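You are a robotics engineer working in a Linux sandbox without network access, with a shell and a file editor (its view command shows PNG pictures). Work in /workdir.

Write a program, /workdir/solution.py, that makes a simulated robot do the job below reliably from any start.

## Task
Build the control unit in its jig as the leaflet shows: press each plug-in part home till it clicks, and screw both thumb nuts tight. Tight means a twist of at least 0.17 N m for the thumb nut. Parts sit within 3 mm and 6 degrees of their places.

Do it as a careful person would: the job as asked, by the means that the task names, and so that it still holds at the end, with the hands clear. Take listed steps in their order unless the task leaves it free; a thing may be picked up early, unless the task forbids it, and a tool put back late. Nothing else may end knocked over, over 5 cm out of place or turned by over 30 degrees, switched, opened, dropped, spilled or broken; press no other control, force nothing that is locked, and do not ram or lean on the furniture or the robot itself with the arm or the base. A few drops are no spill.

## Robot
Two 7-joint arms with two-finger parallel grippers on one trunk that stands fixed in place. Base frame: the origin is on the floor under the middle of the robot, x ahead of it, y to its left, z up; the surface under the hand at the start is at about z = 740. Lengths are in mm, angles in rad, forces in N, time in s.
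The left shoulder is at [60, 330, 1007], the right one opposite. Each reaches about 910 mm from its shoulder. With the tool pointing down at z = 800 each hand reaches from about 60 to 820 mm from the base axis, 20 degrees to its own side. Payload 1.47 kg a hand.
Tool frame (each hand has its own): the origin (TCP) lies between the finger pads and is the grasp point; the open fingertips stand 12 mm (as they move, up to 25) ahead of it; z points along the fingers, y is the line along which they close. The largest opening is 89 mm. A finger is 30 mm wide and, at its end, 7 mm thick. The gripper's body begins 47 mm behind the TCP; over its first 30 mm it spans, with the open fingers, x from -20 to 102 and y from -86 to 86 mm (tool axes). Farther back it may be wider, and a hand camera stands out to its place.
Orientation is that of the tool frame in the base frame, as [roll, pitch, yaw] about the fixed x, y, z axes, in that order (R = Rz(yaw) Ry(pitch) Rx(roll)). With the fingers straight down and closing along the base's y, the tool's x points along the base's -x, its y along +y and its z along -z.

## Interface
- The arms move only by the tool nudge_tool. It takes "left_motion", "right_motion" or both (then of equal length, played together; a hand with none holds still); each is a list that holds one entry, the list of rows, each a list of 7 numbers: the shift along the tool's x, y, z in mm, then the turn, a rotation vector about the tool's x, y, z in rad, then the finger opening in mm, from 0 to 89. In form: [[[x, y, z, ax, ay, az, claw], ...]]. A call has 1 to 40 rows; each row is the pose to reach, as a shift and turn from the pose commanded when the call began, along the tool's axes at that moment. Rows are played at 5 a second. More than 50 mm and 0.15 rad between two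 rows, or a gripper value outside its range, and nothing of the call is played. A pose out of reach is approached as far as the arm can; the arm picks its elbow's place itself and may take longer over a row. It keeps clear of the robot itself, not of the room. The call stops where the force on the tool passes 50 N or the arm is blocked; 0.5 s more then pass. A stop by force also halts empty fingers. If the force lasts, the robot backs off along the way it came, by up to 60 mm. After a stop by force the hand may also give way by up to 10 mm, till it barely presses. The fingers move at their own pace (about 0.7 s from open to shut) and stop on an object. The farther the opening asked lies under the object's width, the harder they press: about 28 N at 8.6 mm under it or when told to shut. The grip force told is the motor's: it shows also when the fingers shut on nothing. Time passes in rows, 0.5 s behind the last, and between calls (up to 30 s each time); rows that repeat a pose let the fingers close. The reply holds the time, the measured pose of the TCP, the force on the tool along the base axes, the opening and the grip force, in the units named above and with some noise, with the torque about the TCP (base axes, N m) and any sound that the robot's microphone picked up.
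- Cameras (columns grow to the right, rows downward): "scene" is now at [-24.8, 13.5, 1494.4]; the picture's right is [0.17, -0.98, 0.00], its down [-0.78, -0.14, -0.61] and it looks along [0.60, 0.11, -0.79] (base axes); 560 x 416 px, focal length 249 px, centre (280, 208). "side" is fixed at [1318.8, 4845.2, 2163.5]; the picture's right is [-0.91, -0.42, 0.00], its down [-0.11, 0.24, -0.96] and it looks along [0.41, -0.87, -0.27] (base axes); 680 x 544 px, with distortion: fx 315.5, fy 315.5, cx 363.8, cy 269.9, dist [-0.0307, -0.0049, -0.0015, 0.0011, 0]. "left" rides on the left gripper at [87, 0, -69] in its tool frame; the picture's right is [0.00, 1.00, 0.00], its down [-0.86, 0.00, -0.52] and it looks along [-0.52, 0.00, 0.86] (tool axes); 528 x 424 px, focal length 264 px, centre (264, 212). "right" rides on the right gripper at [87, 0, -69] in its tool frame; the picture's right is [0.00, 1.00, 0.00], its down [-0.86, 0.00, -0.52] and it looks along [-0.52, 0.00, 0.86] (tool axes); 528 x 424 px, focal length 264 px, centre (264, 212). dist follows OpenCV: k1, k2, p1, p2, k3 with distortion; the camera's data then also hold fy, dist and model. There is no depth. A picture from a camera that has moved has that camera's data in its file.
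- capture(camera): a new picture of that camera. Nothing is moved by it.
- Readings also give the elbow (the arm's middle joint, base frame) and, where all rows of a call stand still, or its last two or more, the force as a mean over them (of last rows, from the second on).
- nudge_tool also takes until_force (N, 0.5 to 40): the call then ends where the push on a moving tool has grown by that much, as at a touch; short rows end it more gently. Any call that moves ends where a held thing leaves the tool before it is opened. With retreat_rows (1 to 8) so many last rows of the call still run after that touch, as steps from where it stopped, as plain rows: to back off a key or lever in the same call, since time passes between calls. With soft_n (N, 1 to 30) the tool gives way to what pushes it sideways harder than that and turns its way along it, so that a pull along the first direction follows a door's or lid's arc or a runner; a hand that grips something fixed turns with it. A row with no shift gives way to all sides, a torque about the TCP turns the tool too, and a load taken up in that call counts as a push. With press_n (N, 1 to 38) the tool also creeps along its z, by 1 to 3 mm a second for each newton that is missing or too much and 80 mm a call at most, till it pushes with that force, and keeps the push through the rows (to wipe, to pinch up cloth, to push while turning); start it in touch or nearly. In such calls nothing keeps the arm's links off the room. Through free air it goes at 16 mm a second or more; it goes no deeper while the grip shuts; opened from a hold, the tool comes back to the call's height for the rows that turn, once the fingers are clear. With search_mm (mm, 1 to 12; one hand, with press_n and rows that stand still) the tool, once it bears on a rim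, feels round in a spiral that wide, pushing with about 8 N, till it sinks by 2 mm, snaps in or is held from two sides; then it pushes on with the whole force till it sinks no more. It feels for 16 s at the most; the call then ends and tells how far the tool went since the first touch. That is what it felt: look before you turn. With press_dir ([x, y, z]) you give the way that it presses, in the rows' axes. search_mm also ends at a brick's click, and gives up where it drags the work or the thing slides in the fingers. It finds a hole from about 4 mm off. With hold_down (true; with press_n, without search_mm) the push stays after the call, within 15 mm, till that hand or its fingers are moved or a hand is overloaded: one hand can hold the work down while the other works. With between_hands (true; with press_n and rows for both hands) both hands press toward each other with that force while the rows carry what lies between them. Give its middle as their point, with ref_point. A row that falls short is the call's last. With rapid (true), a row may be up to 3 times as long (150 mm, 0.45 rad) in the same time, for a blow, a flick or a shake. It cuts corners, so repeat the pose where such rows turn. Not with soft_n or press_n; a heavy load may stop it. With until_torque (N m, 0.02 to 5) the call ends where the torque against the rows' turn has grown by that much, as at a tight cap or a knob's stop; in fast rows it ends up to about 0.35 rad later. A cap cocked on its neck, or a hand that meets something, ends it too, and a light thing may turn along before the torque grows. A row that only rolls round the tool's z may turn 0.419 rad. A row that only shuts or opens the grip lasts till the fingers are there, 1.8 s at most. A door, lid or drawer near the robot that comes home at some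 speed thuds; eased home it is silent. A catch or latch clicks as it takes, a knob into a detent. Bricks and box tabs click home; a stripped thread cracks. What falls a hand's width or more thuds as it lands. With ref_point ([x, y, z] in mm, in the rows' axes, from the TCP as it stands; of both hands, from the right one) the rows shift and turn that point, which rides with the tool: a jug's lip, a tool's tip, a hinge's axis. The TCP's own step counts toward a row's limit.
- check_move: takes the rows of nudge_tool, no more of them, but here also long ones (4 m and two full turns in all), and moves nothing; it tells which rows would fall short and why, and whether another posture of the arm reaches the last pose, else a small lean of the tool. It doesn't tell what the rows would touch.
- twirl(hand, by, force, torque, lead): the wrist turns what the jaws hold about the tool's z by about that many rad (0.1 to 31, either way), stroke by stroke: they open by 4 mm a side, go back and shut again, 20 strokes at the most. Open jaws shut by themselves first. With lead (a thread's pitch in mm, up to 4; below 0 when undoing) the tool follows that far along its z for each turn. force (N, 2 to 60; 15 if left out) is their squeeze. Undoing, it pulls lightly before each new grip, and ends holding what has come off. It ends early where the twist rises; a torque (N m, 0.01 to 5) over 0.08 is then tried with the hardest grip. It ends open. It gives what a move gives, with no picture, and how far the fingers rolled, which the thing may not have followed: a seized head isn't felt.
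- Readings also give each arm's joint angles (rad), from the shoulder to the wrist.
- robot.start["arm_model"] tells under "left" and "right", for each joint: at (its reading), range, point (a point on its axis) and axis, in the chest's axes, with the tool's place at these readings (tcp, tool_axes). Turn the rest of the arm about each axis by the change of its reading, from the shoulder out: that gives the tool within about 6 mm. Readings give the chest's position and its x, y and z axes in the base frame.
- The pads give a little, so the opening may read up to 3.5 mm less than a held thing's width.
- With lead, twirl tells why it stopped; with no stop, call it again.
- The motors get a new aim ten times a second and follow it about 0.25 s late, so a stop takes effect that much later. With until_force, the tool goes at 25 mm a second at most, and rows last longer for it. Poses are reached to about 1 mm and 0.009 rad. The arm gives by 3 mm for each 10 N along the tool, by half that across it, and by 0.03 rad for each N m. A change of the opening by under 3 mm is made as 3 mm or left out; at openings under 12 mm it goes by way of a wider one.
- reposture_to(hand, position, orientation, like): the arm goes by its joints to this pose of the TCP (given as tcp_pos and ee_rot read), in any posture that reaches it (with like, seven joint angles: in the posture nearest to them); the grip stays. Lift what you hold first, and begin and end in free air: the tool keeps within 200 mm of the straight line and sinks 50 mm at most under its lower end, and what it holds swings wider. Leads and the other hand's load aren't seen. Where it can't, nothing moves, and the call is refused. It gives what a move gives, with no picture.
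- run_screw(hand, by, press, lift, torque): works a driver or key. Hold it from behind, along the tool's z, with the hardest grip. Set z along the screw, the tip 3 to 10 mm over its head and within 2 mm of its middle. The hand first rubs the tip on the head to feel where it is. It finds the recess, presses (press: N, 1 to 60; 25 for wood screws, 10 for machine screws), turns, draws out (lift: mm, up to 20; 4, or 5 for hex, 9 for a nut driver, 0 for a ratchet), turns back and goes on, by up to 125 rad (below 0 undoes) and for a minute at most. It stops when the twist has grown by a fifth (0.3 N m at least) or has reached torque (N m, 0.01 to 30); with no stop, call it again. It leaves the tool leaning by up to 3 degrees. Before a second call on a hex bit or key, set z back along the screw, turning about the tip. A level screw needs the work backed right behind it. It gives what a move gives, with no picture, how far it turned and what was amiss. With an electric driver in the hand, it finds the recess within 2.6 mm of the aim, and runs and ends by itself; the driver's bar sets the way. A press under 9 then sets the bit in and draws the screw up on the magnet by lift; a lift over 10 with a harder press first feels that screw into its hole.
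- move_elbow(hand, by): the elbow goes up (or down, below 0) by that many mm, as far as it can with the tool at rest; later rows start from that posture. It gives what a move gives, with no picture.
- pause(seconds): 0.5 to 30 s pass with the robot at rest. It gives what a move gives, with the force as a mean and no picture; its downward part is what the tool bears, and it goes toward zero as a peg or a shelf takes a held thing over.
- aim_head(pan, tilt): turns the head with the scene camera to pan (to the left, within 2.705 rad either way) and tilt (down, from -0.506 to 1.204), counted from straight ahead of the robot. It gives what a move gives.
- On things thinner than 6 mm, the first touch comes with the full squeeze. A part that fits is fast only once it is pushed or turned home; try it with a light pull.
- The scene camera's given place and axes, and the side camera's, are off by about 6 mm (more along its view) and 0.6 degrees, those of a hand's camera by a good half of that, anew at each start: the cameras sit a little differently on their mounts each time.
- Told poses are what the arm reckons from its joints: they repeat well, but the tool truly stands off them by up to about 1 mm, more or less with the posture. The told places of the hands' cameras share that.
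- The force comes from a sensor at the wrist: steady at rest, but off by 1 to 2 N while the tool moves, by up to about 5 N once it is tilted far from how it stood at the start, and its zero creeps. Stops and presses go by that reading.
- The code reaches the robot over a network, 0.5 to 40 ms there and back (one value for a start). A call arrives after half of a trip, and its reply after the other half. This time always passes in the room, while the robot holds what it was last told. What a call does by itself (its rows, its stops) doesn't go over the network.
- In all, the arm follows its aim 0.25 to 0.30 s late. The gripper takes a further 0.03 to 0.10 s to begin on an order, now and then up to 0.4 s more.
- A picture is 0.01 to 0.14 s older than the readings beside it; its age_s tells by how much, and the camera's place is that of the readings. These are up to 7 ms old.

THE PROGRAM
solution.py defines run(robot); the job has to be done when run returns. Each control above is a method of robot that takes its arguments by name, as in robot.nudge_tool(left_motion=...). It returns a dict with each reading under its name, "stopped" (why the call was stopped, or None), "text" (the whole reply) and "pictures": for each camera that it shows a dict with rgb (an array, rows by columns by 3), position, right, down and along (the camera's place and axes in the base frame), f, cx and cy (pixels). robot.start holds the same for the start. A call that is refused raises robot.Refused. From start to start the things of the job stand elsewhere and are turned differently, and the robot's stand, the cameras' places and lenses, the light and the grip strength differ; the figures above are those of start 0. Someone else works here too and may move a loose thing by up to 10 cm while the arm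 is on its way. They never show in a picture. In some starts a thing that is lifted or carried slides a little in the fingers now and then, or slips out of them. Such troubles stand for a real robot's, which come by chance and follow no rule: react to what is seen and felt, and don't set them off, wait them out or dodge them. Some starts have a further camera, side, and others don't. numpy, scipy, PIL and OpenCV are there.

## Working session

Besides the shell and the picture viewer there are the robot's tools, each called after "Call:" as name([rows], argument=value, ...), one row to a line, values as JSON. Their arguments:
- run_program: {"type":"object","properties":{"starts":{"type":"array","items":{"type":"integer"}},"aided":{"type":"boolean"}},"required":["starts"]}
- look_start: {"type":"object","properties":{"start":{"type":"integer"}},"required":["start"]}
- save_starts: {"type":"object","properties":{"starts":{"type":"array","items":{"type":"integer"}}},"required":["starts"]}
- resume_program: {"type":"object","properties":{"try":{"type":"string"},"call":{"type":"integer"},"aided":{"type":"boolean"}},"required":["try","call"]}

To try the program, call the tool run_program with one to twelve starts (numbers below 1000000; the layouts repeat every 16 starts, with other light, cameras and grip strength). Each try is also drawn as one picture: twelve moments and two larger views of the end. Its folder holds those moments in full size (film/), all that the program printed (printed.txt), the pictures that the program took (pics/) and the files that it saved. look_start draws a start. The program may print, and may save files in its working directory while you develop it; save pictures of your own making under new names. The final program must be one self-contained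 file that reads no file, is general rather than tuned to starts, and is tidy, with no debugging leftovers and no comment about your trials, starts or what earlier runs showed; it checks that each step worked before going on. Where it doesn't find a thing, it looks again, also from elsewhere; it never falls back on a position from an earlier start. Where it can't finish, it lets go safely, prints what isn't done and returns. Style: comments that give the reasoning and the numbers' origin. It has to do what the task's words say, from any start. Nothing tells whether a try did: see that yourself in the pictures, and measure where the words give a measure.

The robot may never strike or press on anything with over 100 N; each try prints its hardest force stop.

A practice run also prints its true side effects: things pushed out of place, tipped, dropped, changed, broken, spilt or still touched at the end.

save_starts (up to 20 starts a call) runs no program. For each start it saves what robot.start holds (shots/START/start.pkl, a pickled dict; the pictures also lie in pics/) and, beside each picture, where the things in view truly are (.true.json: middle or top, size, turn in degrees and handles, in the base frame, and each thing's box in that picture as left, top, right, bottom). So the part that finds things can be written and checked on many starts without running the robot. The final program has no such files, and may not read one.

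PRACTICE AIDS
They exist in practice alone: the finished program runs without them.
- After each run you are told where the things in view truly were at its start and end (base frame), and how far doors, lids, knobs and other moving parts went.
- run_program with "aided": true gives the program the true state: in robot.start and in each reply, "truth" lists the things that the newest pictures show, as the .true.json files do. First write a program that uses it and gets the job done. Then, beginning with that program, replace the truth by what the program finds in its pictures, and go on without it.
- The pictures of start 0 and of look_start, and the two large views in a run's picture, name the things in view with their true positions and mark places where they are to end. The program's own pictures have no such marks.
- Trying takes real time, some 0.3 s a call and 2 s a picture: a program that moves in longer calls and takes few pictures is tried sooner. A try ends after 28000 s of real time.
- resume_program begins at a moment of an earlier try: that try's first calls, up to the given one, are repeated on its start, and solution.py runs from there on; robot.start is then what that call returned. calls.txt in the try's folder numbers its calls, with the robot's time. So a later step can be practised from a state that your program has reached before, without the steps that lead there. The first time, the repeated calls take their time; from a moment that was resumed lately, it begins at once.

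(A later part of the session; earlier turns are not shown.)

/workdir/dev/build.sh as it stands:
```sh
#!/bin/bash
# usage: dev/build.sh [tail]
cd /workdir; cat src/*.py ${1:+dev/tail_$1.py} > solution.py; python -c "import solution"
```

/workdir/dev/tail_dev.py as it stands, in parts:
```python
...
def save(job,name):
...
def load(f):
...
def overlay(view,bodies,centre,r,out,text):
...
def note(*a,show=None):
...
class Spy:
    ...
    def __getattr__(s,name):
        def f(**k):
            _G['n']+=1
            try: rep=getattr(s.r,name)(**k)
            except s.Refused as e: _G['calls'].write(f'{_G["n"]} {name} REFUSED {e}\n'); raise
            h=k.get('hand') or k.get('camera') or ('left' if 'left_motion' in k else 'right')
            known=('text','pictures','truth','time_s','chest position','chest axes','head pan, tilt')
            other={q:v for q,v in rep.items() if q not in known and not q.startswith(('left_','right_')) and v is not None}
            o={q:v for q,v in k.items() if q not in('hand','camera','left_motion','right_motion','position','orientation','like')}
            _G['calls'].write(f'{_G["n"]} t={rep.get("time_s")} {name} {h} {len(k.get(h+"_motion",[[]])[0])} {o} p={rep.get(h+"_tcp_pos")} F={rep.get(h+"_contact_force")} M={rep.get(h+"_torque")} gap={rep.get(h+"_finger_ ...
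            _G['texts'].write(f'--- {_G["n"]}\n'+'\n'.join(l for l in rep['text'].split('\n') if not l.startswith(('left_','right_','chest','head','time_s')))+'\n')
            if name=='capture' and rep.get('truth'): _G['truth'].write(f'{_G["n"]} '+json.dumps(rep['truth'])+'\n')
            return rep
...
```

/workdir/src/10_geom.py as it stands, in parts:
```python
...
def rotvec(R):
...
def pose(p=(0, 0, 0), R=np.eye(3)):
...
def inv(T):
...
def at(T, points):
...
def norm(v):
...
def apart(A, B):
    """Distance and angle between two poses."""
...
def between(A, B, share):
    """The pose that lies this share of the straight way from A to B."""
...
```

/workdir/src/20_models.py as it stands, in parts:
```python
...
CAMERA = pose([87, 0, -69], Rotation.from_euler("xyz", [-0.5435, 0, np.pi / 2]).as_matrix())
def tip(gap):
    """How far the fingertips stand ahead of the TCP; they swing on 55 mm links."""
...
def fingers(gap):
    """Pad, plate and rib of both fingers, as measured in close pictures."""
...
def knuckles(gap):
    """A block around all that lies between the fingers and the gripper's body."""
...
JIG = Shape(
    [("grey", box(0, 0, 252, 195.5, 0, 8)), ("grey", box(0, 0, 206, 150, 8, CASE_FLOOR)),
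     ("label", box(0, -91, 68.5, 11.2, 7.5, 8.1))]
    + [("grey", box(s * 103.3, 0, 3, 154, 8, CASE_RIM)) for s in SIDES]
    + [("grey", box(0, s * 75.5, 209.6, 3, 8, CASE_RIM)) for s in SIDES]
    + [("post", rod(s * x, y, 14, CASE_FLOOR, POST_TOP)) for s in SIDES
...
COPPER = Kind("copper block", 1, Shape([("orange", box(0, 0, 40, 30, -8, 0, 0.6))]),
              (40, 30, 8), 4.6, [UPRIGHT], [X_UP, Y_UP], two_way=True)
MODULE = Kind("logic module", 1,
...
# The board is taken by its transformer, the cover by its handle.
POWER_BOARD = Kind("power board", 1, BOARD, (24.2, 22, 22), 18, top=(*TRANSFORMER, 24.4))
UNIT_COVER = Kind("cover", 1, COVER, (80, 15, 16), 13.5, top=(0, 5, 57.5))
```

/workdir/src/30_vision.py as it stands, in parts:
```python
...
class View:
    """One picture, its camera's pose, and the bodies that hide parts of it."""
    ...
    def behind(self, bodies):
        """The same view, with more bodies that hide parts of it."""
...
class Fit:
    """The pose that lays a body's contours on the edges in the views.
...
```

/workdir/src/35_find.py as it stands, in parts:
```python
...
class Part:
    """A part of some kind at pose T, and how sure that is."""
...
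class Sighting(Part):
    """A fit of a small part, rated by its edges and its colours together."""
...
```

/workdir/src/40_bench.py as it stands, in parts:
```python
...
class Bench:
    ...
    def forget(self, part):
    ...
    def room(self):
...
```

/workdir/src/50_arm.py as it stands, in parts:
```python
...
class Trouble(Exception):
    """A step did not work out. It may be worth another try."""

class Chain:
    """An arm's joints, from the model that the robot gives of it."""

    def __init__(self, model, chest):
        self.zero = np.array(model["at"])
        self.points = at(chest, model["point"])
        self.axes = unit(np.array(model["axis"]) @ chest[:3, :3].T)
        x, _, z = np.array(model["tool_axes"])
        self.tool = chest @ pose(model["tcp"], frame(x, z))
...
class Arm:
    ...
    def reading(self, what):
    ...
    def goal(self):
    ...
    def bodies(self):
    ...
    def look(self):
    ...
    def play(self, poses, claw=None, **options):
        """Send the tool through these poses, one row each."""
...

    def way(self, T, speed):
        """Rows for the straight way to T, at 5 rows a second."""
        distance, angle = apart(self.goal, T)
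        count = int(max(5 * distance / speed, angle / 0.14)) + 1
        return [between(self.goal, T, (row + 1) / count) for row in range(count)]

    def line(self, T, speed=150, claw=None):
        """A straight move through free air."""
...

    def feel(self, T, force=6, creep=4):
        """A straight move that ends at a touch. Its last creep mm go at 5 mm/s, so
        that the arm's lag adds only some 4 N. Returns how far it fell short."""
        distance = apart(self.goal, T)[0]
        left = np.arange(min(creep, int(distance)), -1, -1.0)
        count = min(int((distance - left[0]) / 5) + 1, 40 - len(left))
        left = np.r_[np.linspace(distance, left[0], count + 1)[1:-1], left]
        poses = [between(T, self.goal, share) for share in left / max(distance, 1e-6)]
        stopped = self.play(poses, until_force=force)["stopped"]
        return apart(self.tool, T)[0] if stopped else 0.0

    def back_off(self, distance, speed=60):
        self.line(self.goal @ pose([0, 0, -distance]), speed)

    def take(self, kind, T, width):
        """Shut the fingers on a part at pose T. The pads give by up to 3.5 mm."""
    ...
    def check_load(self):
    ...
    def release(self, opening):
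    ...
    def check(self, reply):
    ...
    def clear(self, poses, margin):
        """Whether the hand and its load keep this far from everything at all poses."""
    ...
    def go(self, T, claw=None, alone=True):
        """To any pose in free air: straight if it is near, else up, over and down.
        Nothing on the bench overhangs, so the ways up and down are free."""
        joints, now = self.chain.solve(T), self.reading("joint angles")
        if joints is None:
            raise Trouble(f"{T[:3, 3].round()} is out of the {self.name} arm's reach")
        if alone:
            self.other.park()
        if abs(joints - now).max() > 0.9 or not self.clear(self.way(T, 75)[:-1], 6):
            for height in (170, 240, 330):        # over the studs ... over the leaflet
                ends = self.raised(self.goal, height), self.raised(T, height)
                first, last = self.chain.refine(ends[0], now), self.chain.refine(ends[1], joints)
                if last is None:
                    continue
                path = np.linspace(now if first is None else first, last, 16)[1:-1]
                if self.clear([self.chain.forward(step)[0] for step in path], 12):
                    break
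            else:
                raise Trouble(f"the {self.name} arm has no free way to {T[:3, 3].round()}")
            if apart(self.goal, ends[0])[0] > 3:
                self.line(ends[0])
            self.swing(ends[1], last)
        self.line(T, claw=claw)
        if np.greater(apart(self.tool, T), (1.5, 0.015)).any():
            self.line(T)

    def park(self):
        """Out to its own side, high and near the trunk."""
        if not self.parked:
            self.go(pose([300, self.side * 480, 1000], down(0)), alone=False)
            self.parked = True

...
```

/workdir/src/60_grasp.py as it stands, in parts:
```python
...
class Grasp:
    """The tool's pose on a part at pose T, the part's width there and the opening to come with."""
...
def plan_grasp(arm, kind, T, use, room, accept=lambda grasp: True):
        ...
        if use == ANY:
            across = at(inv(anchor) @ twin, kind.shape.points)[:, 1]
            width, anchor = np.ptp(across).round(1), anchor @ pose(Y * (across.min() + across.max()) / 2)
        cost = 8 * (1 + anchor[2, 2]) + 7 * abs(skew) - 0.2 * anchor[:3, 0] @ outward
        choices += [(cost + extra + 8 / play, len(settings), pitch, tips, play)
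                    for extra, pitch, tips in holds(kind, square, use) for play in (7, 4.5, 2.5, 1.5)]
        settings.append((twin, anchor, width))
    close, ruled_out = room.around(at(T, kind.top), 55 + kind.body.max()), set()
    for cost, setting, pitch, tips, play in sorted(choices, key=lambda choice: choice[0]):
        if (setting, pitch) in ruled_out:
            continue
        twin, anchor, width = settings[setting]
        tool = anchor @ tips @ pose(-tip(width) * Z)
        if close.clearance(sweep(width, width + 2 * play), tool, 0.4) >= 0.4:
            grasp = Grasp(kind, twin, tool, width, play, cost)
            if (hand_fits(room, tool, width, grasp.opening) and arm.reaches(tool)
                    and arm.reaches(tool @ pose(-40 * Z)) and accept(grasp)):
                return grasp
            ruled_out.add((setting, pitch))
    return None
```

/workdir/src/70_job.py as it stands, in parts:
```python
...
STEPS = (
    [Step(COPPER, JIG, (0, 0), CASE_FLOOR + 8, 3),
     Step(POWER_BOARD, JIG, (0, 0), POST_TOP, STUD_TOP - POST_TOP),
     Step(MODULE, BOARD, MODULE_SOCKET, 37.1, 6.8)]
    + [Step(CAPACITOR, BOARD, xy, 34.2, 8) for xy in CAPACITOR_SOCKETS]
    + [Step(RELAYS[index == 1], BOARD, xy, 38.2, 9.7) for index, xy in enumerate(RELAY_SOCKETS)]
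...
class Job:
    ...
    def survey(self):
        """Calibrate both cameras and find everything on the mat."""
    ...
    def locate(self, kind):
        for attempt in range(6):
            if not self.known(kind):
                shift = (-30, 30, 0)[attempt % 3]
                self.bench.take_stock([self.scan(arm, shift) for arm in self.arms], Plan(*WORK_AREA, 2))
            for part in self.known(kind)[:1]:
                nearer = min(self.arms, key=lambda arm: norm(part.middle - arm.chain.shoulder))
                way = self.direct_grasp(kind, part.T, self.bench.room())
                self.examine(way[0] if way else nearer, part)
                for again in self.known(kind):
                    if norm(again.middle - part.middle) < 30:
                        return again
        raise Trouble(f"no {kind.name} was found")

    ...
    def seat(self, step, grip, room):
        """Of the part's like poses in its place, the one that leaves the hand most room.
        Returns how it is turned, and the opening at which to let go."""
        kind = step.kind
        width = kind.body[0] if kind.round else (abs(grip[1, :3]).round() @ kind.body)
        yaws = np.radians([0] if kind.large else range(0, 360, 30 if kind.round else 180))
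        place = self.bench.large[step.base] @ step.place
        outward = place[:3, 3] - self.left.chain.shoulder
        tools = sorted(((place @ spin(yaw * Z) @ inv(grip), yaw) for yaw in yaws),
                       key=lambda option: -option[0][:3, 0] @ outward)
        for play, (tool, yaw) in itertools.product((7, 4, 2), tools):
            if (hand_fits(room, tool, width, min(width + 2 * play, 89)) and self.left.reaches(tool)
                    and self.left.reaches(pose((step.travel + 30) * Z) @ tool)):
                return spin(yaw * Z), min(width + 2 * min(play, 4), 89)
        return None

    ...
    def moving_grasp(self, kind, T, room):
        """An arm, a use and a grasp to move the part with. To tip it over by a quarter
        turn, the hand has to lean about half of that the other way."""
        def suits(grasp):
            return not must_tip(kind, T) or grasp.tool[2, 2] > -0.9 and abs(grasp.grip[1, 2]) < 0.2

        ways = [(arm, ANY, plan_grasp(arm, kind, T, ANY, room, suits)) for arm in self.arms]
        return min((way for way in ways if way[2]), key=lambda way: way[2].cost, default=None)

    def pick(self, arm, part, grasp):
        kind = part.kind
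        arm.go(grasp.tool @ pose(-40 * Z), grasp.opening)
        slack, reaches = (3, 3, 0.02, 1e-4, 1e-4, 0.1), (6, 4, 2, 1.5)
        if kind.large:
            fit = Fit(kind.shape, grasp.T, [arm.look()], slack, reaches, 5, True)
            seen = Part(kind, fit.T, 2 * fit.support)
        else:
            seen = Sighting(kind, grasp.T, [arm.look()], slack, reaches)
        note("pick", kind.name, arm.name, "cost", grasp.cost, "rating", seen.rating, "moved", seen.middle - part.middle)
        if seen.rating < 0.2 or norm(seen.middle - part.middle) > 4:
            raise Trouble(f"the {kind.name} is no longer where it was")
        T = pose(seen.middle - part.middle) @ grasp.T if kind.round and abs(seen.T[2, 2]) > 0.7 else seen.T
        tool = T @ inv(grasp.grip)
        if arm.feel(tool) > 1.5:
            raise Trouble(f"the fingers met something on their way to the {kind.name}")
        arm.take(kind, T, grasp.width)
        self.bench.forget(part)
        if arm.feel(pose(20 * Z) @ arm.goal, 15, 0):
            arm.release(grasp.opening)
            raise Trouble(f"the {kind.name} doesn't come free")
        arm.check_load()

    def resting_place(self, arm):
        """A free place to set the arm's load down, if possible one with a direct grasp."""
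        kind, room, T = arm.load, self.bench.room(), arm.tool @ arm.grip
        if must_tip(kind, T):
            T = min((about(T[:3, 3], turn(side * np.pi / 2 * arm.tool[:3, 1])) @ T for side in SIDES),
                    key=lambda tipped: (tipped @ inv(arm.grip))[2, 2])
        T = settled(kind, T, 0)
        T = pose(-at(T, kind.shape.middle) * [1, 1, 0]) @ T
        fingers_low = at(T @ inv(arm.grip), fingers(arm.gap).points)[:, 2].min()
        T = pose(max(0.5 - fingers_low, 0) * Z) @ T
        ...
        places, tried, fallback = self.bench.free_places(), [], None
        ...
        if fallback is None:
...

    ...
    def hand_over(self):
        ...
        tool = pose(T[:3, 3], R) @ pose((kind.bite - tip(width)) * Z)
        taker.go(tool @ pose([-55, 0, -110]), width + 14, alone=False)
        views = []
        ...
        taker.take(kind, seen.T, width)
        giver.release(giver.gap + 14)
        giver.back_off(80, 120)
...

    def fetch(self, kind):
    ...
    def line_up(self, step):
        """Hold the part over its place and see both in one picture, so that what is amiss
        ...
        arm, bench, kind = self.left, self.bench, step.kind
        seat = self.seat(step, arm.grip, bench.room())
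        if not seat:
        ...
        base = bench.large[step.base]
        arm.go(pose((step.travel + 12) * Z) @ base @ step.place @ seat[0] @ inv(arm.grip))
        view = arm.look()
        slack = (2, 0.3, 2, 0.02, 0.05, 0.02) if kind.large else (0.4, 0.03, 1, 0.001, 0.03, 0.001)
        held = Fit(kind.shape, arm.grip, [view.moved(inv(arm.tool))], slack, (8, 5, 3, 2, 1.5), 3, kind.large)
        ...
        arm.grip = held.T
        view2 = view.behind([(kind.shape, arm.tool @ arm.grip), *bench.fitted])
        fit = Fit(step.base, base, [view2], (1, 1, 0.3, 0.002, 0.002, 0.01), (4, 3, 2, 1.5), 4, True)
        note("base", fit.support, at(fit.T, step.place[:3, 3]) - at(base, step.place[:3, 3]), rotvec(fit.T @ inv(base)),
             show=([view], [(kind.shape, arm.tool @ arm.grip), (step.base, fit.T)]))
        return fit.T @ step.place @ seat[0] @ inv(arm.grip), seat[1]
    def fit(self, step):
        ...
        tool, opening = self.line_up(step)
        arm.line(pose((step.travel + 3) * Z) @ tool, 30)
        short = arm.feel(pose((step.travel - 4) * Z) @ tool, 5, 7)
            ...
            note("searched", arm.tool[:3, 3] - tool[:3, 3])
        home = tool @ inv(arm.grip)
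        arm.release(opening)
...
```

```bash
cd /workdir/runs; for s in 32 34; do grep -v '^\[3[0-9]\] [a-z]* *[a-z]* \[' 010_start$s/log.txt | grep '^\[\|real' | cut -c1-200 | grep -v 'fuse\|relay\|link\|nut\|spacer\|capac\|module'; done; tail -n 36 010_start32/replies.txt | cut -c1-220; tail -n 8 010_start34/replies.txt | cut -c1-220; ls 010_start32/v
```

```text
[62] lift 0.45 2.14 [array([ 0.004,  0.002, -0.004]), array([ 0.006, -0.002,  0.   ])]
[62] copper block [723.5 119.2 744. ] 0.89
[74] pick copper block left cost 1.78 rating 0.71 moved [-0.5 -0.5 -0. ]
[77] set down copper block [432. 432. 748.]
[90] pick copper block left cost 2.01 rating 0.83 moved [-1.   0.3 -0. ]
[97] held copper block 0.4 [-0.3 -0.  -0.8] [-0.     0.012  0.   ]
[97] base 0.26 [0.1 0.7 0.3] [-0.001 -0.     0.002]
[99] lowered [0.3 0.  2.6]
[100] searched [-0.8 -0.7  2.9]
[103] after 0.41 [-0.3  2.6  0. ]
[112] pick power board left cost 1.28 rating 0.81 moved [-0.6  0.1  0. ]
real 169.50500416755676
[61] lift 1.2 2.58 [array([0.013, 0.005, 0.003]), array([ 0.003,  0.001, -0.001])]
[61] copper block [677.4  53.7 743.9] 0.61
[73] pick copper block left cost 1.85 rating 0.77 moved [ 0.5  1.6 -0. ]
real 102.87548208236694
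80 t=135.5 nudge_tool left 5 {} p=[433.1, 432.8, 786.3] F=[0.4, 0.1, -0.6] M=[-0.02, 0.06, 0.01] gap=29.9 {"left joints allow a turn about the tool's z of": [2.967, -2.967]}
81 t=138.1 nudge_tool left 10 {'until_force': 3} p=[433.1, 432.9, 765.5] F=[0.2, -0.2, 1.2] M=[0.05, 0.1, 0.02] gap=29.9 {"left joints allow a turn about the tool's z of": [3.142, -3.142]}
82 t=139.1 nudge_tool left 1 {} p=[432.9, 432.8, 764.2] F=[0.1, 0.2, 0.2] M=[-0.02, 0.01, 0.01] gap=44.4 {"left joints allow a turn about the tool's z of": [3.142, -3.142]}
83 t=140.2 nudge_tool left 3 {} p=[432.2, 432.6, 799.5] F=[0.4, 0.0, 0.0] M=[0.01, 0.06, 0.01] gap=44.4 {"left joints allow a turn about the tool's z of": [2.967, -2.967]}
84 t=141.4 nudge_tool left 3 {} p=[391.4, 363.4, 833.3] F=[0.6, -0.2, -0.3] M=[0.03, 0.06, 0.03] gap=80.5 {"left joints allow a turn about the tool's z of": [3.84, -3.84]}
85 t=142.2 nudge_tool left 1 {} p=[393.1, 364.0, 834.3] F=[0.3, 0.1, -0.2] M=[0.0, 0.03, 0.02] gap=80.5 {"left joints allow a turn about the tool's z of": [3.84, -3.84]}
86 t=None capture left 0 {} p=None F=None M=None gap=None {'taken': ''}
87 t=143.6 nudge_tool left 4 {} p=[363.3, 471.4, 833.7] F=[0.2, 0.1, -0.2] M=[0.0, 0.02, 0.02] gap=80.5 {"left joints allow a turn about the tool's z of": [3.84, -3.84]}
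88 t=None capture left 0 {} p=None F=None M=None gap=None {'taken': ''}
89 t=147.4 nudge_tool left 3 {} p=[434.3, 432.8, 807.2] F=[0.5, -0.1, -0.4] M=[0.01, 0.08, 0.01] gap=44.4 {"left joints allow a turn about the tool's z of": [2.967, -2.967]}
90 t=None capture left 0 {} p=None F=None M=None gap=None {'taken': ''}
91 t=151.2 nudge_tool left 12 {'until_force': 6} p=[434.0, 432.8, 767.0] F=[0.0, -0.7, -0.3] M=[0.1, 0.0, 0.01] gap=44.4 {"left joints allow a turn about the tool's z of": [3.142, -3.142]}
92 t=152.7 nudge_tool left 1 {} p=[433.9, 432.7, 766.9] F=[-0.1, -0.8, -0.1] M=[0.1, -0.02, 0.01] gap=29.9 {"left joints allow a turn about the tool's z of": [3.142, -3.142]}
93 t=154.3 nudge_tool left 5 {'until_force': 15} p=[434.2, 432.8, 786.6] F=[0.0, 0.0, -1.0] M=[0.0, 0.0, 0.01] gap=29.9 {"left joints allow a turn about the tool's z of": [3.142, -2.967]}
94 t=155.9 nudge_tool left 5 {} p=[432.3, 432.4, 908.2] F=[0.4, 0.0, -0.6] M=[0.0, 0.04, 0.02] gap=29.9 {"left joints allow a turn about the tool's z of": [3.142, -3.142]}
95 t=158.3 reposture_to left 0 {} p=[560.7, 298.6, 908.7] F=[0.0, 0.1, -0.9] M=[-0.01, -0.01, 0.01] gap=29.9 {}
96 t=159.7 nudge_tool left 4 {} p=[560.6, 298.7, 793.2] F=[0.7, -0.2, -0.4] M=[0.04, 0.09, 0.01] gap=29.9 {"left joints allow a turn about the tool's z of": [2.269, -5.236]}
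97 t=None capture left 0 {} p=None F=None M=None gap=None {'taken': ''}
98 t=160.7 nudge_tool left 2 {} p=[559.6, 298.9, 783.7] F=[0.2, -0.2, -1.1] M=[0.04, 0.03, 0.02] gap=29.9 {"left joints allow a turn about the tool's z of": [2.269, -5.236]}
99 t=162.8 nudge_tool left 8 {'until_force': 5} p=[560.4, 299.0, 780.5] F=[0.0, 0.3, 0.5] M=[-0.05, 0.05, 0.01] gap=29.9 {'stopped': "stopped in row 8 (left hand): the force on the tool changed by as much as was asked; t
100 t=179.9 nudge_tool left 5 {'press_n': 10, 'search_mm': 4, 'press_dir': [0.002999995500002025, 0.0015926457495540791, 0.9999942317366218]} p=[559.3, 298.3, 780.8] F=[-0.7, 2.8, 8.5] M=[-0.05, 0.06, 0.16] gap=29.9 {"le
101 t=181.8 nudge_tool left 1 {} p=[559.2, 298.3, 780.7] F=[-0.3, 0.0, -0.3] M=[0.01, -0.04, 0.01] gap=38.4 {"left joints allow a turn about the tool's z of": [2.269, -5.236]}
102 t=182.9 nudge_tool left 3 {} p=[556.9, 296.4, 805.3] F=[0.3, 0.3, 0.1] M=[-0.04, 0.05, 0.01] gap=38.4 {"left joints allow a turn about the tool's z of": [2.269, -5.236]}
103 t=None capture left 0 {} p=None F=None M=None gap=None {'taken': ''}
104 t=184.4 nudge_tool left 4 {} p=[557.7, 296.3, 908.9] F=[0.2, 0.6, 0.6] M=[-0.08, 0.01, 0.01] gap=38.4 {"left joints allow a turn about the tool's z of": [1.571, -4.538]}
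105 t=186.8 reposture_to left 0 {} p=[503.8, 486.7, 913.7] F=[0.3, 0.1, 0.1] M=[0.0, 0.04, 0.02] gap=38.4 {}
106 t=188.0 nudge_tool left 1 {} p=[503.8, 486.9, 913.7] F=[-0.1, 0.3, 0.0] M=[-0.04, -0.04, 0.0] gap=79.6 {"left joints allow a turn about the tool's z of": [3.142, -3.142]}
107 t=None capture left 0 {} p=None F=None M=None gap=None {'taken': ''}
108 t=189.6 nudge_tool left 5 {} p=[447.5, 597.8, 913.5] F=[0.5, -0.2, 0.2] M=[0.04, 0.06, 0.05] gap=79.6 {"left joints allow a turn about the tool's z of": [3.142, -3.142]}
109 t=None capture left 0 {} p=None F=None M=None gap=None {'taken': ''}
110 t=191.8 reposture_to left 0 {} p=[529.4, 566.0, 909.5] F=[0.0, -0.3, 0.2] M=[0.04, 0.01, 0.01] gap=79.6 {}
111 t=193.1 nudge_tool left 4 {} p=[529.3, 566.6, 811.6] F=[0.3, 0.2, 0.2] M=[-0.02, 0.03, 0.01] gap=35.6 {"left joints allow a turn about the tool's z of": [4.712, -2.793]}
112 t=None capture left 0 {} p=None F=None M=None gap=None {'taken': ''}
113 t=196.2 nudge_tool left 12 {'until_force': 6} p=[529.0, 566.3, 770.5] F=[0.1, -0.2, -0.3] M=[0.04, 0.02, 0.01] gap=35.6 {"left joints allow a turn about the tool's z of": [4.712, -2.793]}
114 t=197.1 nudge_tool left 1 {} p=[529.0, 566.3, 770.6] F=[0.0, 0.2, -0.1] M=[0.12, -0.06, 0.07] gap=23.9 {"left joints allow a turn about the tool's z of": [4.712, -2.793]}
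115 t=198.1 nudge_tool left 1 {} p=[528.8, 567.2, 770.7] F=[0.3, 0.4, 0.0] M=[-0.05, 0.04, 0.01] gap=35.2 {"left joints allow a turn about the tool's z of": [4.712, -2.793]}
69 t=None capture left 0 {} p=None F=None M=None gap=None {'taken': ''}
70 t=113.7 nudge_tool left 3 {} p=[649.0, 131.6, 908.2] F=[0.7, 0.0, 0.3] M=[-0.01, 0.08, 0.0] gap=80.0 {"left joints allow a turn about the tool's z of": [3.665, -3.665]}
71 t=115.6 reposture_to left 0 {} p=[677.6, 52.6, 908.4] F=[0.6, 0.0, 0.1] M=[-0.01, 0.08, -0.01] gap=80.0 {}
72 t=117.0 nudge_tool left 4 {} p=[677.3, 52.9, 805.2] F=[0.6, -0.3, 0.3] M=[0.04, 0.08, 0.0] gap=54.0 {"left joints allow a turn about the tool's z of": [2.269, -4.363]}
73 t=None capture left 0 {} p=None F=None M=None gap=None {'taken': ''}
74 t=120.1 nudge_tool left 12 {'until_force': 6} p=[677.4, 54.9, 765.6] F=[0.7, 0.0, 0.1] M=[0.0, 0.09, 0.01] gap=54.0 {"left joints allow a turn about the tool's z of": [2.269, -4.538]}
75 t=121.7 nudge_tool left 1 {} p=[677.3, 55.0, 765.5] F=[0.6, -0.1, 0.1] M=[0.02, 0.08, 0.01] gap=40.0 {"left joints allow a turn about the tool's z of": [2.269, -4.538]}
76 t=123.3 nudge_tool left 5 {'until_force': 15} p=[677.3, 54.5, 785.8] F=[0.8, -0.4, -0.8] M=[0.05, 0.1, 0.01] gap=40.0 {"left joints allow a turn about the tool's z of": [2.269, -4.363]}
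0097_base0.pkl
0097_base0.png
0103_after0.pkl
0103_after0.png
```

```bash
cd /workdir; cat >> dev/lib.py <<'E'
def load_note(run,tag):
    f=sorted(glob.glob(f'/workdir/runs/{run}/v/{tag}*.pkl'))[-1]; V,Ts,arms=pickle.load(open(f,'rb')); out=[]
    for e in V:
        a=min(arms,key=lambda a:norm(at(a[0],CAMERA[:3,3])-e['T'][:3,3]))
        out.append(View(e['picture'],e['T'],[(fingers(a[1]),a[0]),(knuckles(a[1]),a[0])] if e is V[-1] else [],e['gain']))
    return out,Ts,arms
E
cat > /tmp/h.py <<'E'
import sys; sys.path.insert(0,'/workdir/dev')
from lib import *
V,Ts,arms=load_note('010_start32','0097'); print(Ts[1])
V2,Ts2,_=load_note('010_start32','0103')
a=overlay(V[0],[(COPPER.shape,Ts[0]),(JIG,Ts[1])],out=1056,creases=True)
b=np.vstack([overlay(View(V[0].picture,V[0].T),[(COPPER.shape,Ts[0]),(fingers(arms[0][1]),arms[0][0])],Ts[0][:3,3],70,424,True),overlay(V2[0],[(COPPER.shape,Ts2[0]),(JIG,Ts[1])],Ts2[0][:3,3],60,424,True)])
cv2.imwrite('v/a.png',np.hstack([a,b]))
E
python /tmp/h.py; grep -A4 -e '--- 100' runs/010_start32/texts.txt | cut -c1-600; grep '^100 ' runs/010_start32/replies.txt | cut -c200-; sed -i "s/not q.startswith(('left_','right_'))/not q.startswith(('left','right','taken'))/; s/not l.startswith(('left_','right_',/not l.startswith(('left','right',/" dev/tail_dev.py
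```

```text
[[  0.     1.    -0.   559.6 ]
 [ -1.     0.     0.   300.6 ]
 [  0.     0.     1.   740.34]
 [  0.     0.     0.     1.  ]]
--- 100
left joints allow a turn about the tool's z of: [2.269, -5.236]
the left tool went since the first touch: [-0.7, -0.6, 0.1]
--- 101
left joints allow a turn about the tool's z of: [2.269, -5.236]
, 0.16] gap=29.9 {"left joints allow a turn about the tool's z of": [2.269, -5.236], 'the left tool went since the first touch': [-0.7, -0.6, 0.1]}
```

View /workdir/v/a.png

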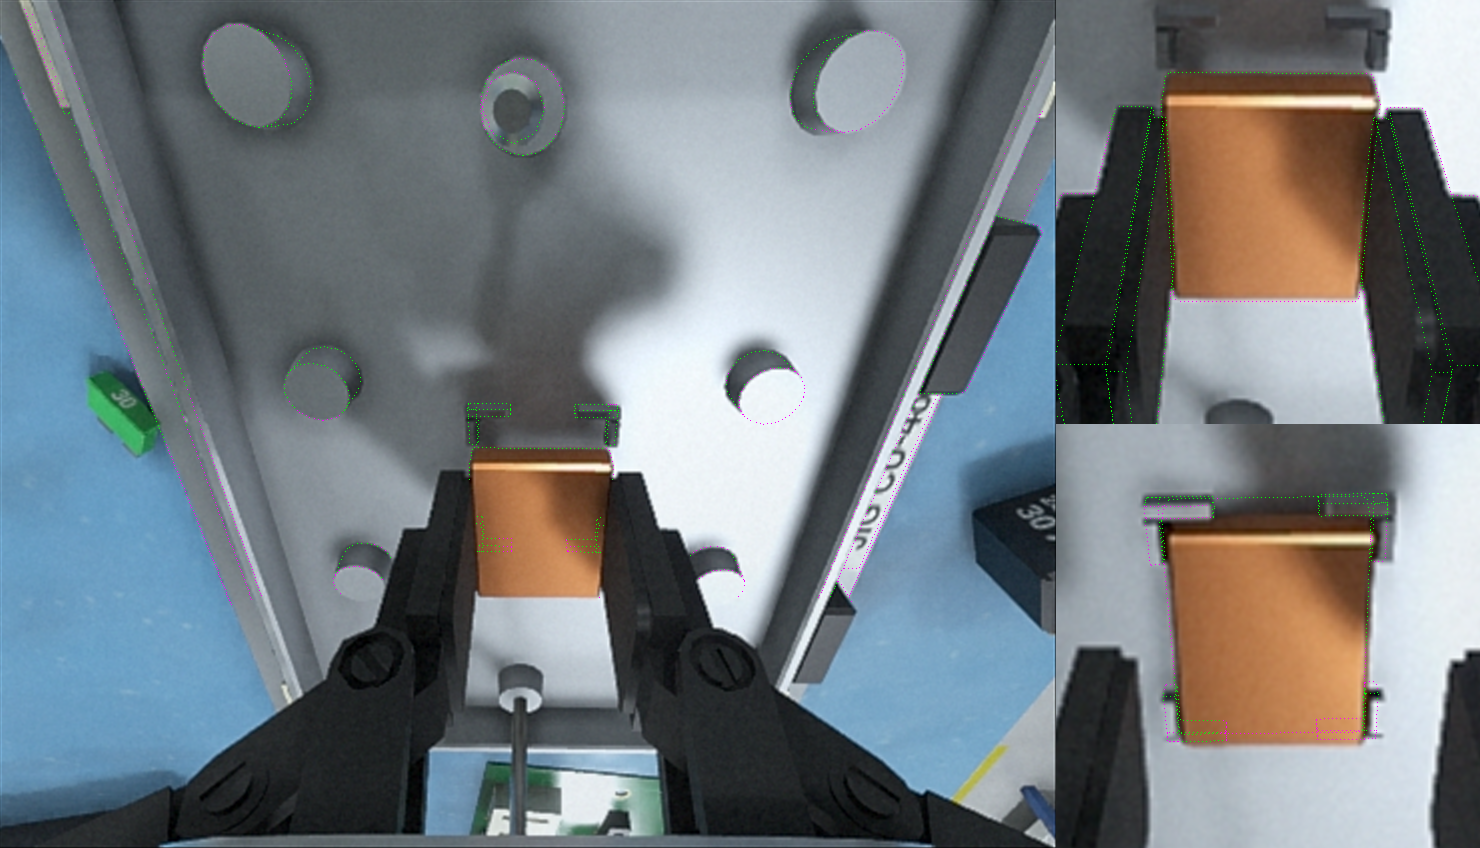

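```bash
cd /workdir; python - <<'E'
p='/workdir/src/50_arm.py'; s=open(p).read()
a=s.index('    def way(self'); b=s.index('    def feel(')
s=s[:a]+'''    def line(self, *targets, speed=150, claw=None):
        """Straight moves through free air."""
        poses = [T for leg in zip((self.goal, *targets), targets) for T in way(*leg, speed)]
        for first in range(0, len(poses), 40):
            self.check(self.play(poses[first:first + 40], claw))

'''+s[b:]
s=s.replace('''class Chain:''','''def way(A, B, speed):
    """Rows for the straight way from A to B, at 5 rows a second."""
    distance, angle = apart(A, B)
    count = int(max(5 * distance / speed, angle / 0.14)) + 1
    return [between(A, B, (row + 1) / count) for row in range(count)]


class Chain:''')
s=s.replace("self.way(T, 75)","way(self.goal, T, 75)").replace("pose([0, 0, -distance]), speed)","pose([0, 0, -distance]), speed=speed)")
s=s.replace('''    def park(self):''','''    def approach(self, T, claw=None, alone=True):
        """Come to T from the side, with one picture there and one at T. The arm's posture
        is nearly the same in both, so they tell well where things are from the tool."""
        above = T @ pose(-35 * Z)
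        for side in (-50 * X, 55 * Y, -55 * Y, 0 * X):
            aside = above @ pose(side)
            if self.reaches(aside) and self.clear(way(above, aside, 60), 8):
                break
        self.go(aside, claw, alone)
        first = self.look()
        self.line(above, T, T, speed=100)
        return [first, self.look()]

    def park(self):''')
s=s.replace('''        self.line(T, claw=claw)
        if np''','''        self.line(T, T, claw=claw)                # the second row lets the arm come to rest
        if np''')
open(p,'w').write(s)
p='/workdir/src/20_models.py'; s=open(p).read()
s=s.replace("(24.2, 22, 22), 18","(24, 24, 22), 18").replace("(40, 30, 8), 4.6","(40, 30, 8), 4.4")
open(p,'w').write(s)
p='/workdir/src/60_grasp.py'; s=open(p).read()
s=s.replace("arm.reaches(tool @ pose(-40 * Z))","arm.reaches(tool @ pose(-65 * Z))")
open(p,'w').write(s)
p='/workdir/src/70_job.py'; s=open(p).read()
a=s.index('    def pick(self'); b=s.index('    def resting_place(')
s=s[:a]+'''    def close_in(self, arm, grasp):
        """See once more where the part is, then take it."""
        kind, giver = grasp.kind, arm.other if arm.other.load else None
        overlap = tip(grasp.width) - at(grasp.grip, kind.shape.points)[:, 2].min()
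        views = arm.approach(grasp.tool @ pose(-min(overlap + 7, 30) * Z), grasp.opening, not giver)
        views = [view.behind(giver.bodies() if giver else []).moved(inv(grasp.tool)) for view in views]
        # Turning a standing cylinder changes nothing, so noise mustn't turn the hand.
        turning = 1e-4 if kind.round and abs(grasp.grip[2, 2]) > 0.7 else 0.05
        slack, reaches = (3, 3, 3, 0.003, 0.003, turning), (8, 5, 3, 2, 1.5)
        if kind.large:
            fit = Fit(kind.shape, grasp.grip, views, slack, reaches, 5, True)
            seen = Part(kind, fit.T, 2 * fit.support)
        else:
            seen = Sighting(kind, grasp.grip, views, slack, reaches)
        moved = seen.middle - at(grasp.grip, kind.shape.middle)
        note("take", kind.name, arm.name, "cost", grasp.cost, "rating", seen.rating, "moved", moved, rotvec(seen.T @ inv(grasp.grip)), show=(views, [(kind.shape, seen.T)]))
        if seen.rating < 0.2 or norm(moved) > 6:
            raise Trouble(f"the {kind.name} is no longer where it was")
        T = grasp.tool @ seen.T
        tool = T @ inv(grasp.grip)
        if norm(moved[:2]) > 1.5:
            arm.line(tool @ pose((inv(tool) @ arm.goal)[2, 3] * Z))
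        if arm.feel(tool) > 1.5:
            raise Trouble(f"the fingers met something on their way to the {kind.name}")
        arm.take(kind, T, grasp.width)
        note("grip", at(arm.grip, kind.top) - at(grasp.grip, kind.top), arm.gap)

    def pick(self, arm, part, grasp):
        self.close_in(arm, grasp)
        self.bench.forget(part)
        if arm.feel(pose(20 * Z) @ arm.goal, 15, 0):
            arm.release(grasp.opening)
            raise Trouble(f"the {part.kind.name} doesn't come free")
        arm.check_load()

'''+s[b:]
a=s.index('        taker.go(tool @ pose([-55'); b=s.index('        giver.release(')
s=s[:a]+'''        taker.go(tool @ pose([-50, 0, -110]), width + 14, alone=False)
        self.close_in(taker, Grasp(kind, T, tool, width, 7, 0))
'''+s[b:]
s=s.replace('''        seat = self.seat(step, arm.grip, bench.room())''','''        seat = self.seat(step, arm.grip @ pose(-2 * Z), bench.room())''')
s=s.replace('''        arm.go(pose((step.travel + 12) * Z) @ base @ step.place @ seat[0] @ inv(arm.grip))
        view = arm.look()
''','''        views = arm.approach(pose((step.travel + 10) * Z) @ base @ step.place @ seat[0] @ inv(arm.grip))
        view = views[1]
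''')
s=s.replace('''        view2 = view.behind([(kind.shape, arm.tool @ arm.grip), *bench.fitted])
        fit = Fit(step.base, base, [view2], (1, 1, 0.3, 0.002, 0.002, 0.01)''','''        past = [view.behind([(kind.shape, view.T @ inv(arm.mount) @ arm.grip), *bench.fitted]) for view in views]
        fit = Fit(step.base, base, past, (1, 1, 1, 0.002, 0.002, 0.01)''').replace("show=([view], [(kind.shape, arm.tool @ arm.grip)","show=(views, [(kind.shape, arm.tool @ arm.grip)")
s=s.replace("@ tool, 30)","@ tool, speed=30)").replace("home = tool @ inv(arm.grip)","home = tool @ arm.grip").replace("(step.travel + 30)","(step.travel + 50)")
s=s.replace("way = self","choice = self").replace("way[","choice[").replace("if way ","if choice ").replace("not way","not choice").replace("= way\n","= choice\n").replace("ways = [","choices = [").replace("(way for way in ways","(choice for choice in choices").replace("lambda way","lambda choice")
open(p,'w').write(s)
E
cat > dev/s_probe.py <<'E'
def probe(job,step,n,span):
    arm=job.left; tool,_=job.line_up(step); rng=np.random.default_rng(1); out=[]
    for i in range(n):
        d=np.r_[rng.uniform(-span,span,2),0]*(i>0)*([1,.25,0] if i%2 else [.25,1,0])
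        arm.line(tool@pose(d-(step.travel+2.5)*Z),speed=30)
        r=arm.play([tool@pose(d+(k-step.travel)*Z) for k in np.arange(-1.7,4.1,.8)],until_force=3)
        e=(inv(tool)@arm.tool)[:3,3]; out.append([*e[:2],e[2]+step.travel,*(arm.reading('contact_force')@tool[:3,:3]),*d[:2]])
        arm.line(arm.goal@pose(-(e[2]+step.travel+2.5)*Z),speed=40)
    out=np.array(out); pickle.dump(out,open(f'probe{job.done}.pkl','wb'))
    for k,o in ((0,out[1::2]),(1,out[::2])): print('probe',step.kind.name,'xy'[k],' '.join(f'{a[0]:.1f},{a[1]:.1f}:{a[2]:.1f}' for a in o[np.argsort(o[:,k])]))
    arm.back_off(20)
if not job.bench.large:
    job.survey(); note('lift',job.left.lift,job.right.lift,[rotvec(inv(CAMERA)@a.mount) for a in job.arms]); save(job,'survey')
while job.done<cfg['until']:
    step=STEPS[job.done]
    if not job.left.load: job.fetch(step.kind); save(job,f'held{job.done}')
    if job.done in cfg['probe']: probe(job,step,22,2.2)
    job.fit(step); job.done+=1; save(job,f'done{job.done}')
E
ls runs/010_start32/*.pkl; echo '{"script":"s_probe.py","until":3,"probe":[0,1,2],"ck":"/workdir/runs/010_start32/ck_62_survey.pkl"}' > dev/cfg.json; dev/build.sh dev
```

```text
runs/010_start32/ck_103_done1.pkl
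runs/010_start32/ck_62_survey.pkl
runs/010_start32/ck_93_held0.pkl
```

Call:
resume_program(try="010_start32", call=62)

```text
start 32: the program ran to its end; ended at 345 s after 214 calls; force stops 0; side effects: none; picture: runs/011_start32/film.png
truly, at the start (base frame, mm): copper block middle [724.0, 120.0, 744.0], turned -114.0 degrees; power board middle [527.0, 569.0, 752.0], turned -99.0 degrees; unit cover middle [747.0, 615.0, 769.0], turned -73.0 degrees; white spacer middle [453.0, -157.0, 746.0], turned 174.0 degrees; white spacer middle [738.0, 170.0, 761.0], turned 84.0 degrees; black relay middle [412.0, 326.0, 754.0], turned 117.0 degrees; orange relay middle [703.0, -208.0, 754.0], turned 108.0 degrees; black relay middle [676.0, -38.0, 759.0], turned 0.0 degrees; black relay middle [569.0, -142.0, 758.0], turned -84.0 degrees; yellow fuse middle [442.0, 111.0, 748.0], turned -170.0 degrees; red fuse middle [515.0, 15.0, 748.0], turned -168.0 degrees; green fuse middle [668.0, 286.0, 746.0], turned 0.0 degrees; blue fuse middle [386.0, -21.0, 742.0], turned -173.0 degrees; bus link middle [468.0, -192.0, 746.0], turned 100.0 degrees; bus link middle [711.0, 235.0, 746.0], turned -138.0 degrees; logic module middle [402.0, 28.0, 744.0], turned 112.0 degrees
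truly, at the end (base frame, mm): power board middle [560.0, 300.0, 772.0], turned -90.0 degrees; unit cover middle [747.0, 615.0, 769.0], turned -73.0 degrees; white spacer middle [453.0, -157.0, 746.0], turned 174.0 degrees; white spacer middle [738.0, 170.0, 761.0], turned 84.0 degrees; black relay middle [412.0, 326.0, 754.0], turned 117.0 degrees; black relay middle [676.0, -38.0, 759.0], turned 0.0 degrees; red fuse middle [515.0, 15.0, 748.0], turned -168.0 degrees; green fuse middle [668.0, 286.0, 746.0], turned 0.0 degrees; blue fuse middle [386.0, -21.0, 742.0], turned -173.0 degrees; bus link middle [468.0, -192.0, 746.0], turned 100.0 degrees; bus link middle [711.0, 235.0, 746.0], turned -138.0 degrees; logic module middle [395.0, 54.0, 744.0], turned 112.0 degrees; blue capacitor middle [590.0, 128.0, 755.0], turned -12.0 degrees; thumb nut middle [377.0, 124.0, 747.0], turned 126.0 degrees; thumb nut middle [427.0, 181.0, 747.0], turned 66.0 degrees; unit parts holder middle [550.0, 0.0, 748.0], turned -90.0 degrees
^^^^^^^^^^
  File "solution.py", line 1547, in close_in
    arm.take(kind, T, grasp.width)
    ~~~~~~~~^^^^^^^^^^^^^^^^^^^^^^
  File "solution.py", line 1151, in take
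    raise Trouble(f"the {self.name} hand didn't get the {kind.name}")
<run_path>.Trouble: the right hand didn't get the logic module
done 2
```

```bash
cd /workdir/runs/011_start32; grep '^\[\|real\|probe' log.txt | cut -c1-260; tail -n 5 replies.txt | cut -c1-200; ls v; python ../../dev/mont.py /workdir/v/a.png 4 1 0 v/*take*.png
```

```text
[76] take copper block left cost 2.18 rating 0.53 moved [-0.8  0.3  0.1] [-0.    0.    0.01]
[78] grip [ 0.1  0.  -0.3] 29.9
[85] held copper block 0.44 [-0.2  0.  -0.4] [0.    0.013 0.   ]
[85] base 0.29 [0.1 0.7 0.5] [-0.004 -0.     0.   ]
probe copper block x -1.3,0.3:0.5 -1.2,-0.4:0.3 -1.0,-0.1:0.3 -0.5,0.0:0.4 -0.4,-0.4:0.2 -0.4,-0.3:0.4 -0.3,-0.4:0.3 -0.1,0.5:0.3 0.5,1.0:-0.3 1.2,-0.2:-1.1 1.4,-0.8:-0.9
probe copper block y -0.1,-1.9:-1.3 0.0,-1.0:-0.1 -0.2,-0.4:0.5 -0.2,-0.3:0.2 -0.3,0.1:0.5 -0.4,0.5:0.3 -0.1,0.5:0.4 0.1,0.7:0.3 1.1,0.9:-0.9 -0.5,1.8:-0.9 0.3,2.2:-0.9
[156] held copper block 0.41 [-0.1 -0.  -0.1] [-0.    0.01 -0.  ]
[156] base 0.29 [-0.   0.7  0.6] [-0.003 -0.001  0.   ]
[158] lowered [ 0.1 -0.1  2.9]
[159] searched [ 0.3 -1.1  3.4]
[162] after 0.38 [ 0.6 -0.6  0. ]
[173] take power board left cost 1.28 rating 0.76 moved [-0.3 -0.5 -0.3] [-0.001  0.001 -0.   ]
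[175] grip [-0.3 -0.  -0.4] 23.9
[182] held power board 0.21 [1.  0.1 2.1] [ 0.001 -0.053 -0.002]
[182] base 0.0 [0. 0. 0.] [0. 0. 0.]
probe power board x 1.3,-0.0:-2.0 1.3,0.3:-2.3 1.3,0.3:-2.4 1.4,-0.1:-2.5 1.5,0.4:-1.5 1.5,0.2:-1.9 1.5,-0.3:-2.1 1.5,-0.3:-2.2 1.6,-0.1:-1.5 1.6,-0.0:-1.8 1.7,-0.3:-2.5
probe power board y 1.5,-1.4:-2.2 1.7,-0.7:-1.6 1.7,-0.5:-1.9 1.4,-0.0:-1.9 1.4,0.2:-2.0 1.6,0.4:-2.2 1.6,1.0:-1.7 1.5,1.1:-2.1 1.8,1.3:-1.8 1.6,1.5:-1.8 1.6,1.6:-1.6
[253] held power board 0.35 [-1.8 -0.   5. ] [-0.002  0.056  0.002]
[253] base 0.0 [0. 0. 0.] [0. 0. 0.]
[256] lowered [ 0.5  0.3 -0.1]
[259] after 0.36 [0.2 0.4 0. ]
[273] take logic module right cost 5.31 rating 0.22 moved [-0.4 -0.2 -0.4] [ 0.     0.    -0.003]
real 244.63377380371094
272 t=340.2 nudge_tool right 6 {} p=[390.4, 23.1, 779.5] F=[0.1, 0.0, 0.1] M=[0.01, 0.02, 0.0] gap=54.1 {}
273 t=None capture right 0 {} p=None F=None M=None gap=None {}
274 t=342.1 nudge_tool right 6 {'until_force': 6} p=[391.4, 23.4, 770.8] F=[-1.0, -0.8, 4.3] M=[0.11, 0.06, 0.05] gap=54.1 {}
275 t=343.2 nudge_tool right 1 {} p=[392.3, 25.0, 773.6] F=[-1.9, -0.5, 9.4] M=[0.03, -0.02, 0.01] gap=0.0 {}
276 t=344.8 nudge_tool right 1 {} p=[392.5, 25.4, 773.5] F=[0.0, 0.1, 0.4] M=[-0.01, 0.0, 0.0] gap=53.6 {}
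0076_take0.png
0076_take1.pkl
0076_take1.png
0085_base0.png
0085_base1.pkl
0085_base1.png
0156_base0.png
0156_base1.pkl
0156_base1.png
0162_after0.pkl
0162_after0.png
0173_take0.png
0173_take1.pkl
0173_take1.png
0182_base0.png
0182_base1.pkl
0182_base1.png
0253_base0.png
0253_base1.pkl
0253_base1.png
0259_after0.pkl
0259_after0.png
0273_take0.png
0273_take1.pkl
0273_take1.png
```

```bash
cd /workdir; python - <<'E'
import json
for l in open('runs/010_start32/truth.txt'):
    n,j=l.split(' ',1); j=json.loads(j); j=j['things'] if isinstance(j,dict) else j
    if int(n) in (86,97,103): print(n,[t for t in j if 'copper' in t['name']])
E
grep '^\(8[6-9]\|9[0-4]\|15[7-9]\|16[01]\|25[4-8]\) ' runs/011_start32/replies.txt | cut -c1-170
```

```text
86 [{'name': 'copper block', 'centre': [433.0, 433.0, 744.0], 'size': [40.0, 30.0, 8.0], 'yaw': -165.0, 'tilt': 0, 'foot_top_z': [740.0, 748.0]}]
97 [{'name': 'copper block', 'centre': [560.0, 299.0, 770.0], 'size': [40.0, 30.0, 8.0], 'yaw': 90.0, 'tilt': 0, 'foot_top_z': [766.0, 774.0]}]
103 [{'name': 'copper block', 'centre': [560.0, 299.0, 756.0], 'size': [40.0, 30.0, 8.0], 'yaw': 89.0, 'tilt': 0, 'foot_top_z': [752.0, 760.0]}]
86 t=117.6 nudge_tool left 2 {} p=[560.6, 299.8, 783.5] F=[0.0, 0.0, -1.2] M=[0.01, 0.0, 0.01] gap=29.9 {}
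87 t=119.5 nudge_tool left 8 {'until_force': 3} p=[560.5, 300.0, 780.6] F=[0.0, -0.3, 0.1] M=[0.06, 0.03, 0.01] gap=29.9 {'stopped': "stopped in row 7 (left hand): the fo
88 t=120.2 nudge_tool left 1 {} p=[560.1, 300.1, 783.3] F=[0.1, 0.2, -1.3] M=[-0.03, 0.02, 0.01] gap=29.9 {}
89 t=121.0 nudge_tool left 1 {} p=[558.8, 300.9, 782.9] F=[0.1, 0.1, -0.7] M=[-0.01, 0.01, 0.01] gap=29.9 {}
90 t=123.0 nudge_tool left 8 {'until_force': 3} p=[559.8, 301.1, 780.6] F=[0.6, -0.1, 0.1] M=[-0.04, 0.07, 0.01] gap=29.9 {'stopped': "stopped in row 7 (left hand): the f
91 t=123.8 nudge_tool left 1 {} p=[558.5, 301.0, 783.5] F=[0.0, 0.2, -0.8] M=[-0.01, -0.01, 0.01] gap=29.9 {}
92 t=124.5 nudge_tool left 1 {} p=[559.2, 300.0, 783.2] F=[0.1, 0.1, -0.9] M=[-0.01, 0.0, 0.0] gap=29.9 {}
93 t=126.5 nudge_tool left 8 {'until_force': 3} p=[559.6, 300.2, 780.8] F=[-0.1, 0.1, -0.1] M=[0.0, 0.02, 0.01] gap=29.9 {'stopped': "stopped in row 7 (left hand): the fo
94 t=127.3 nudge_tool left 1 {} p=[559.4, 300.0, 783.4] F=[0.1, 0.1, -1.0] M=[-0.01, 0.0, 0.01] gap=29.9 {}
157 t=196.7 nudge_tool left 2 {} p=[559.4, 299.0, 783.4] F=[0.1, -0.1, -0.6] M=[0.03, 0.01, 0.01] gap=29.9 {}
158 t=199.0 nudge_tool left 8 {'until_force': 5} p=[559.8, 299.6, 780.9] F=[-0.3, 0.3, 0.0] M=[-0.01, 0.02, 0.0] gap=29.9 {'stopped': "stopped in row 8 (left hand): the f
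159 t=216.2 nudge_tool left 5 {'press_n': 10, 'search_mm': 4, 'press_dir': [0.010999778168008754, 0.0015925565619569612, 0.9999382324143086]} p=[560.0, 298.6, 781.4] F=[-
160 t=217.6 nudge_tool left 1 {} p=[559.8, 298.6, 781.2] F=[0.0, -0.3, 0.2] M=[0.05, -0.01, 0.01] gap=38.4 {}
161 t=218.7 nudge_tool left 3 {} p=[558.5, 297.6, 806.9] F=[-0.2, 0.0, 0.2] M=[0.02, -0.03, 0.0] gap=38.4 {}
254 t=310.3 nudge_tool left 1 {} p=[562.4, 299.2, 855.7] F=[0.2, -0.2, -1.3] M=[0.04, 0.04, 0.02] gap=23.9 {}
255 t=312.2 nudge_tool left 7 {'until_force': 5} p=[562.0, 299.1, 848.9] F=[0.1, -0.4, -1.1] M=[0.07, 0.03, 0.01] gap=23.9 {}
256 t=315.6 nudge_tool left 14 {'until_force': 5} p=[562.3, 299.1, 797.3] F=[-0.4, -0.1, 1.1] M=[-0.19, -0.03, 0.01] gap=23.9 {}
257 t=316.6 nudge_tool left 1 {} p=[562.2, 299.0, 797.3] F=[0.0, -0.1, 0.3] M=[0.04, -0.01, 0.01] gap=32.4 {}
258 t=317.7 nudge_tool left 3 {} p=[561.5, 299.3, 826.8] F=[0.8, -0.2, -0.2] M=[0.05, 0.12, 0.0] gap=32.4 {}
```

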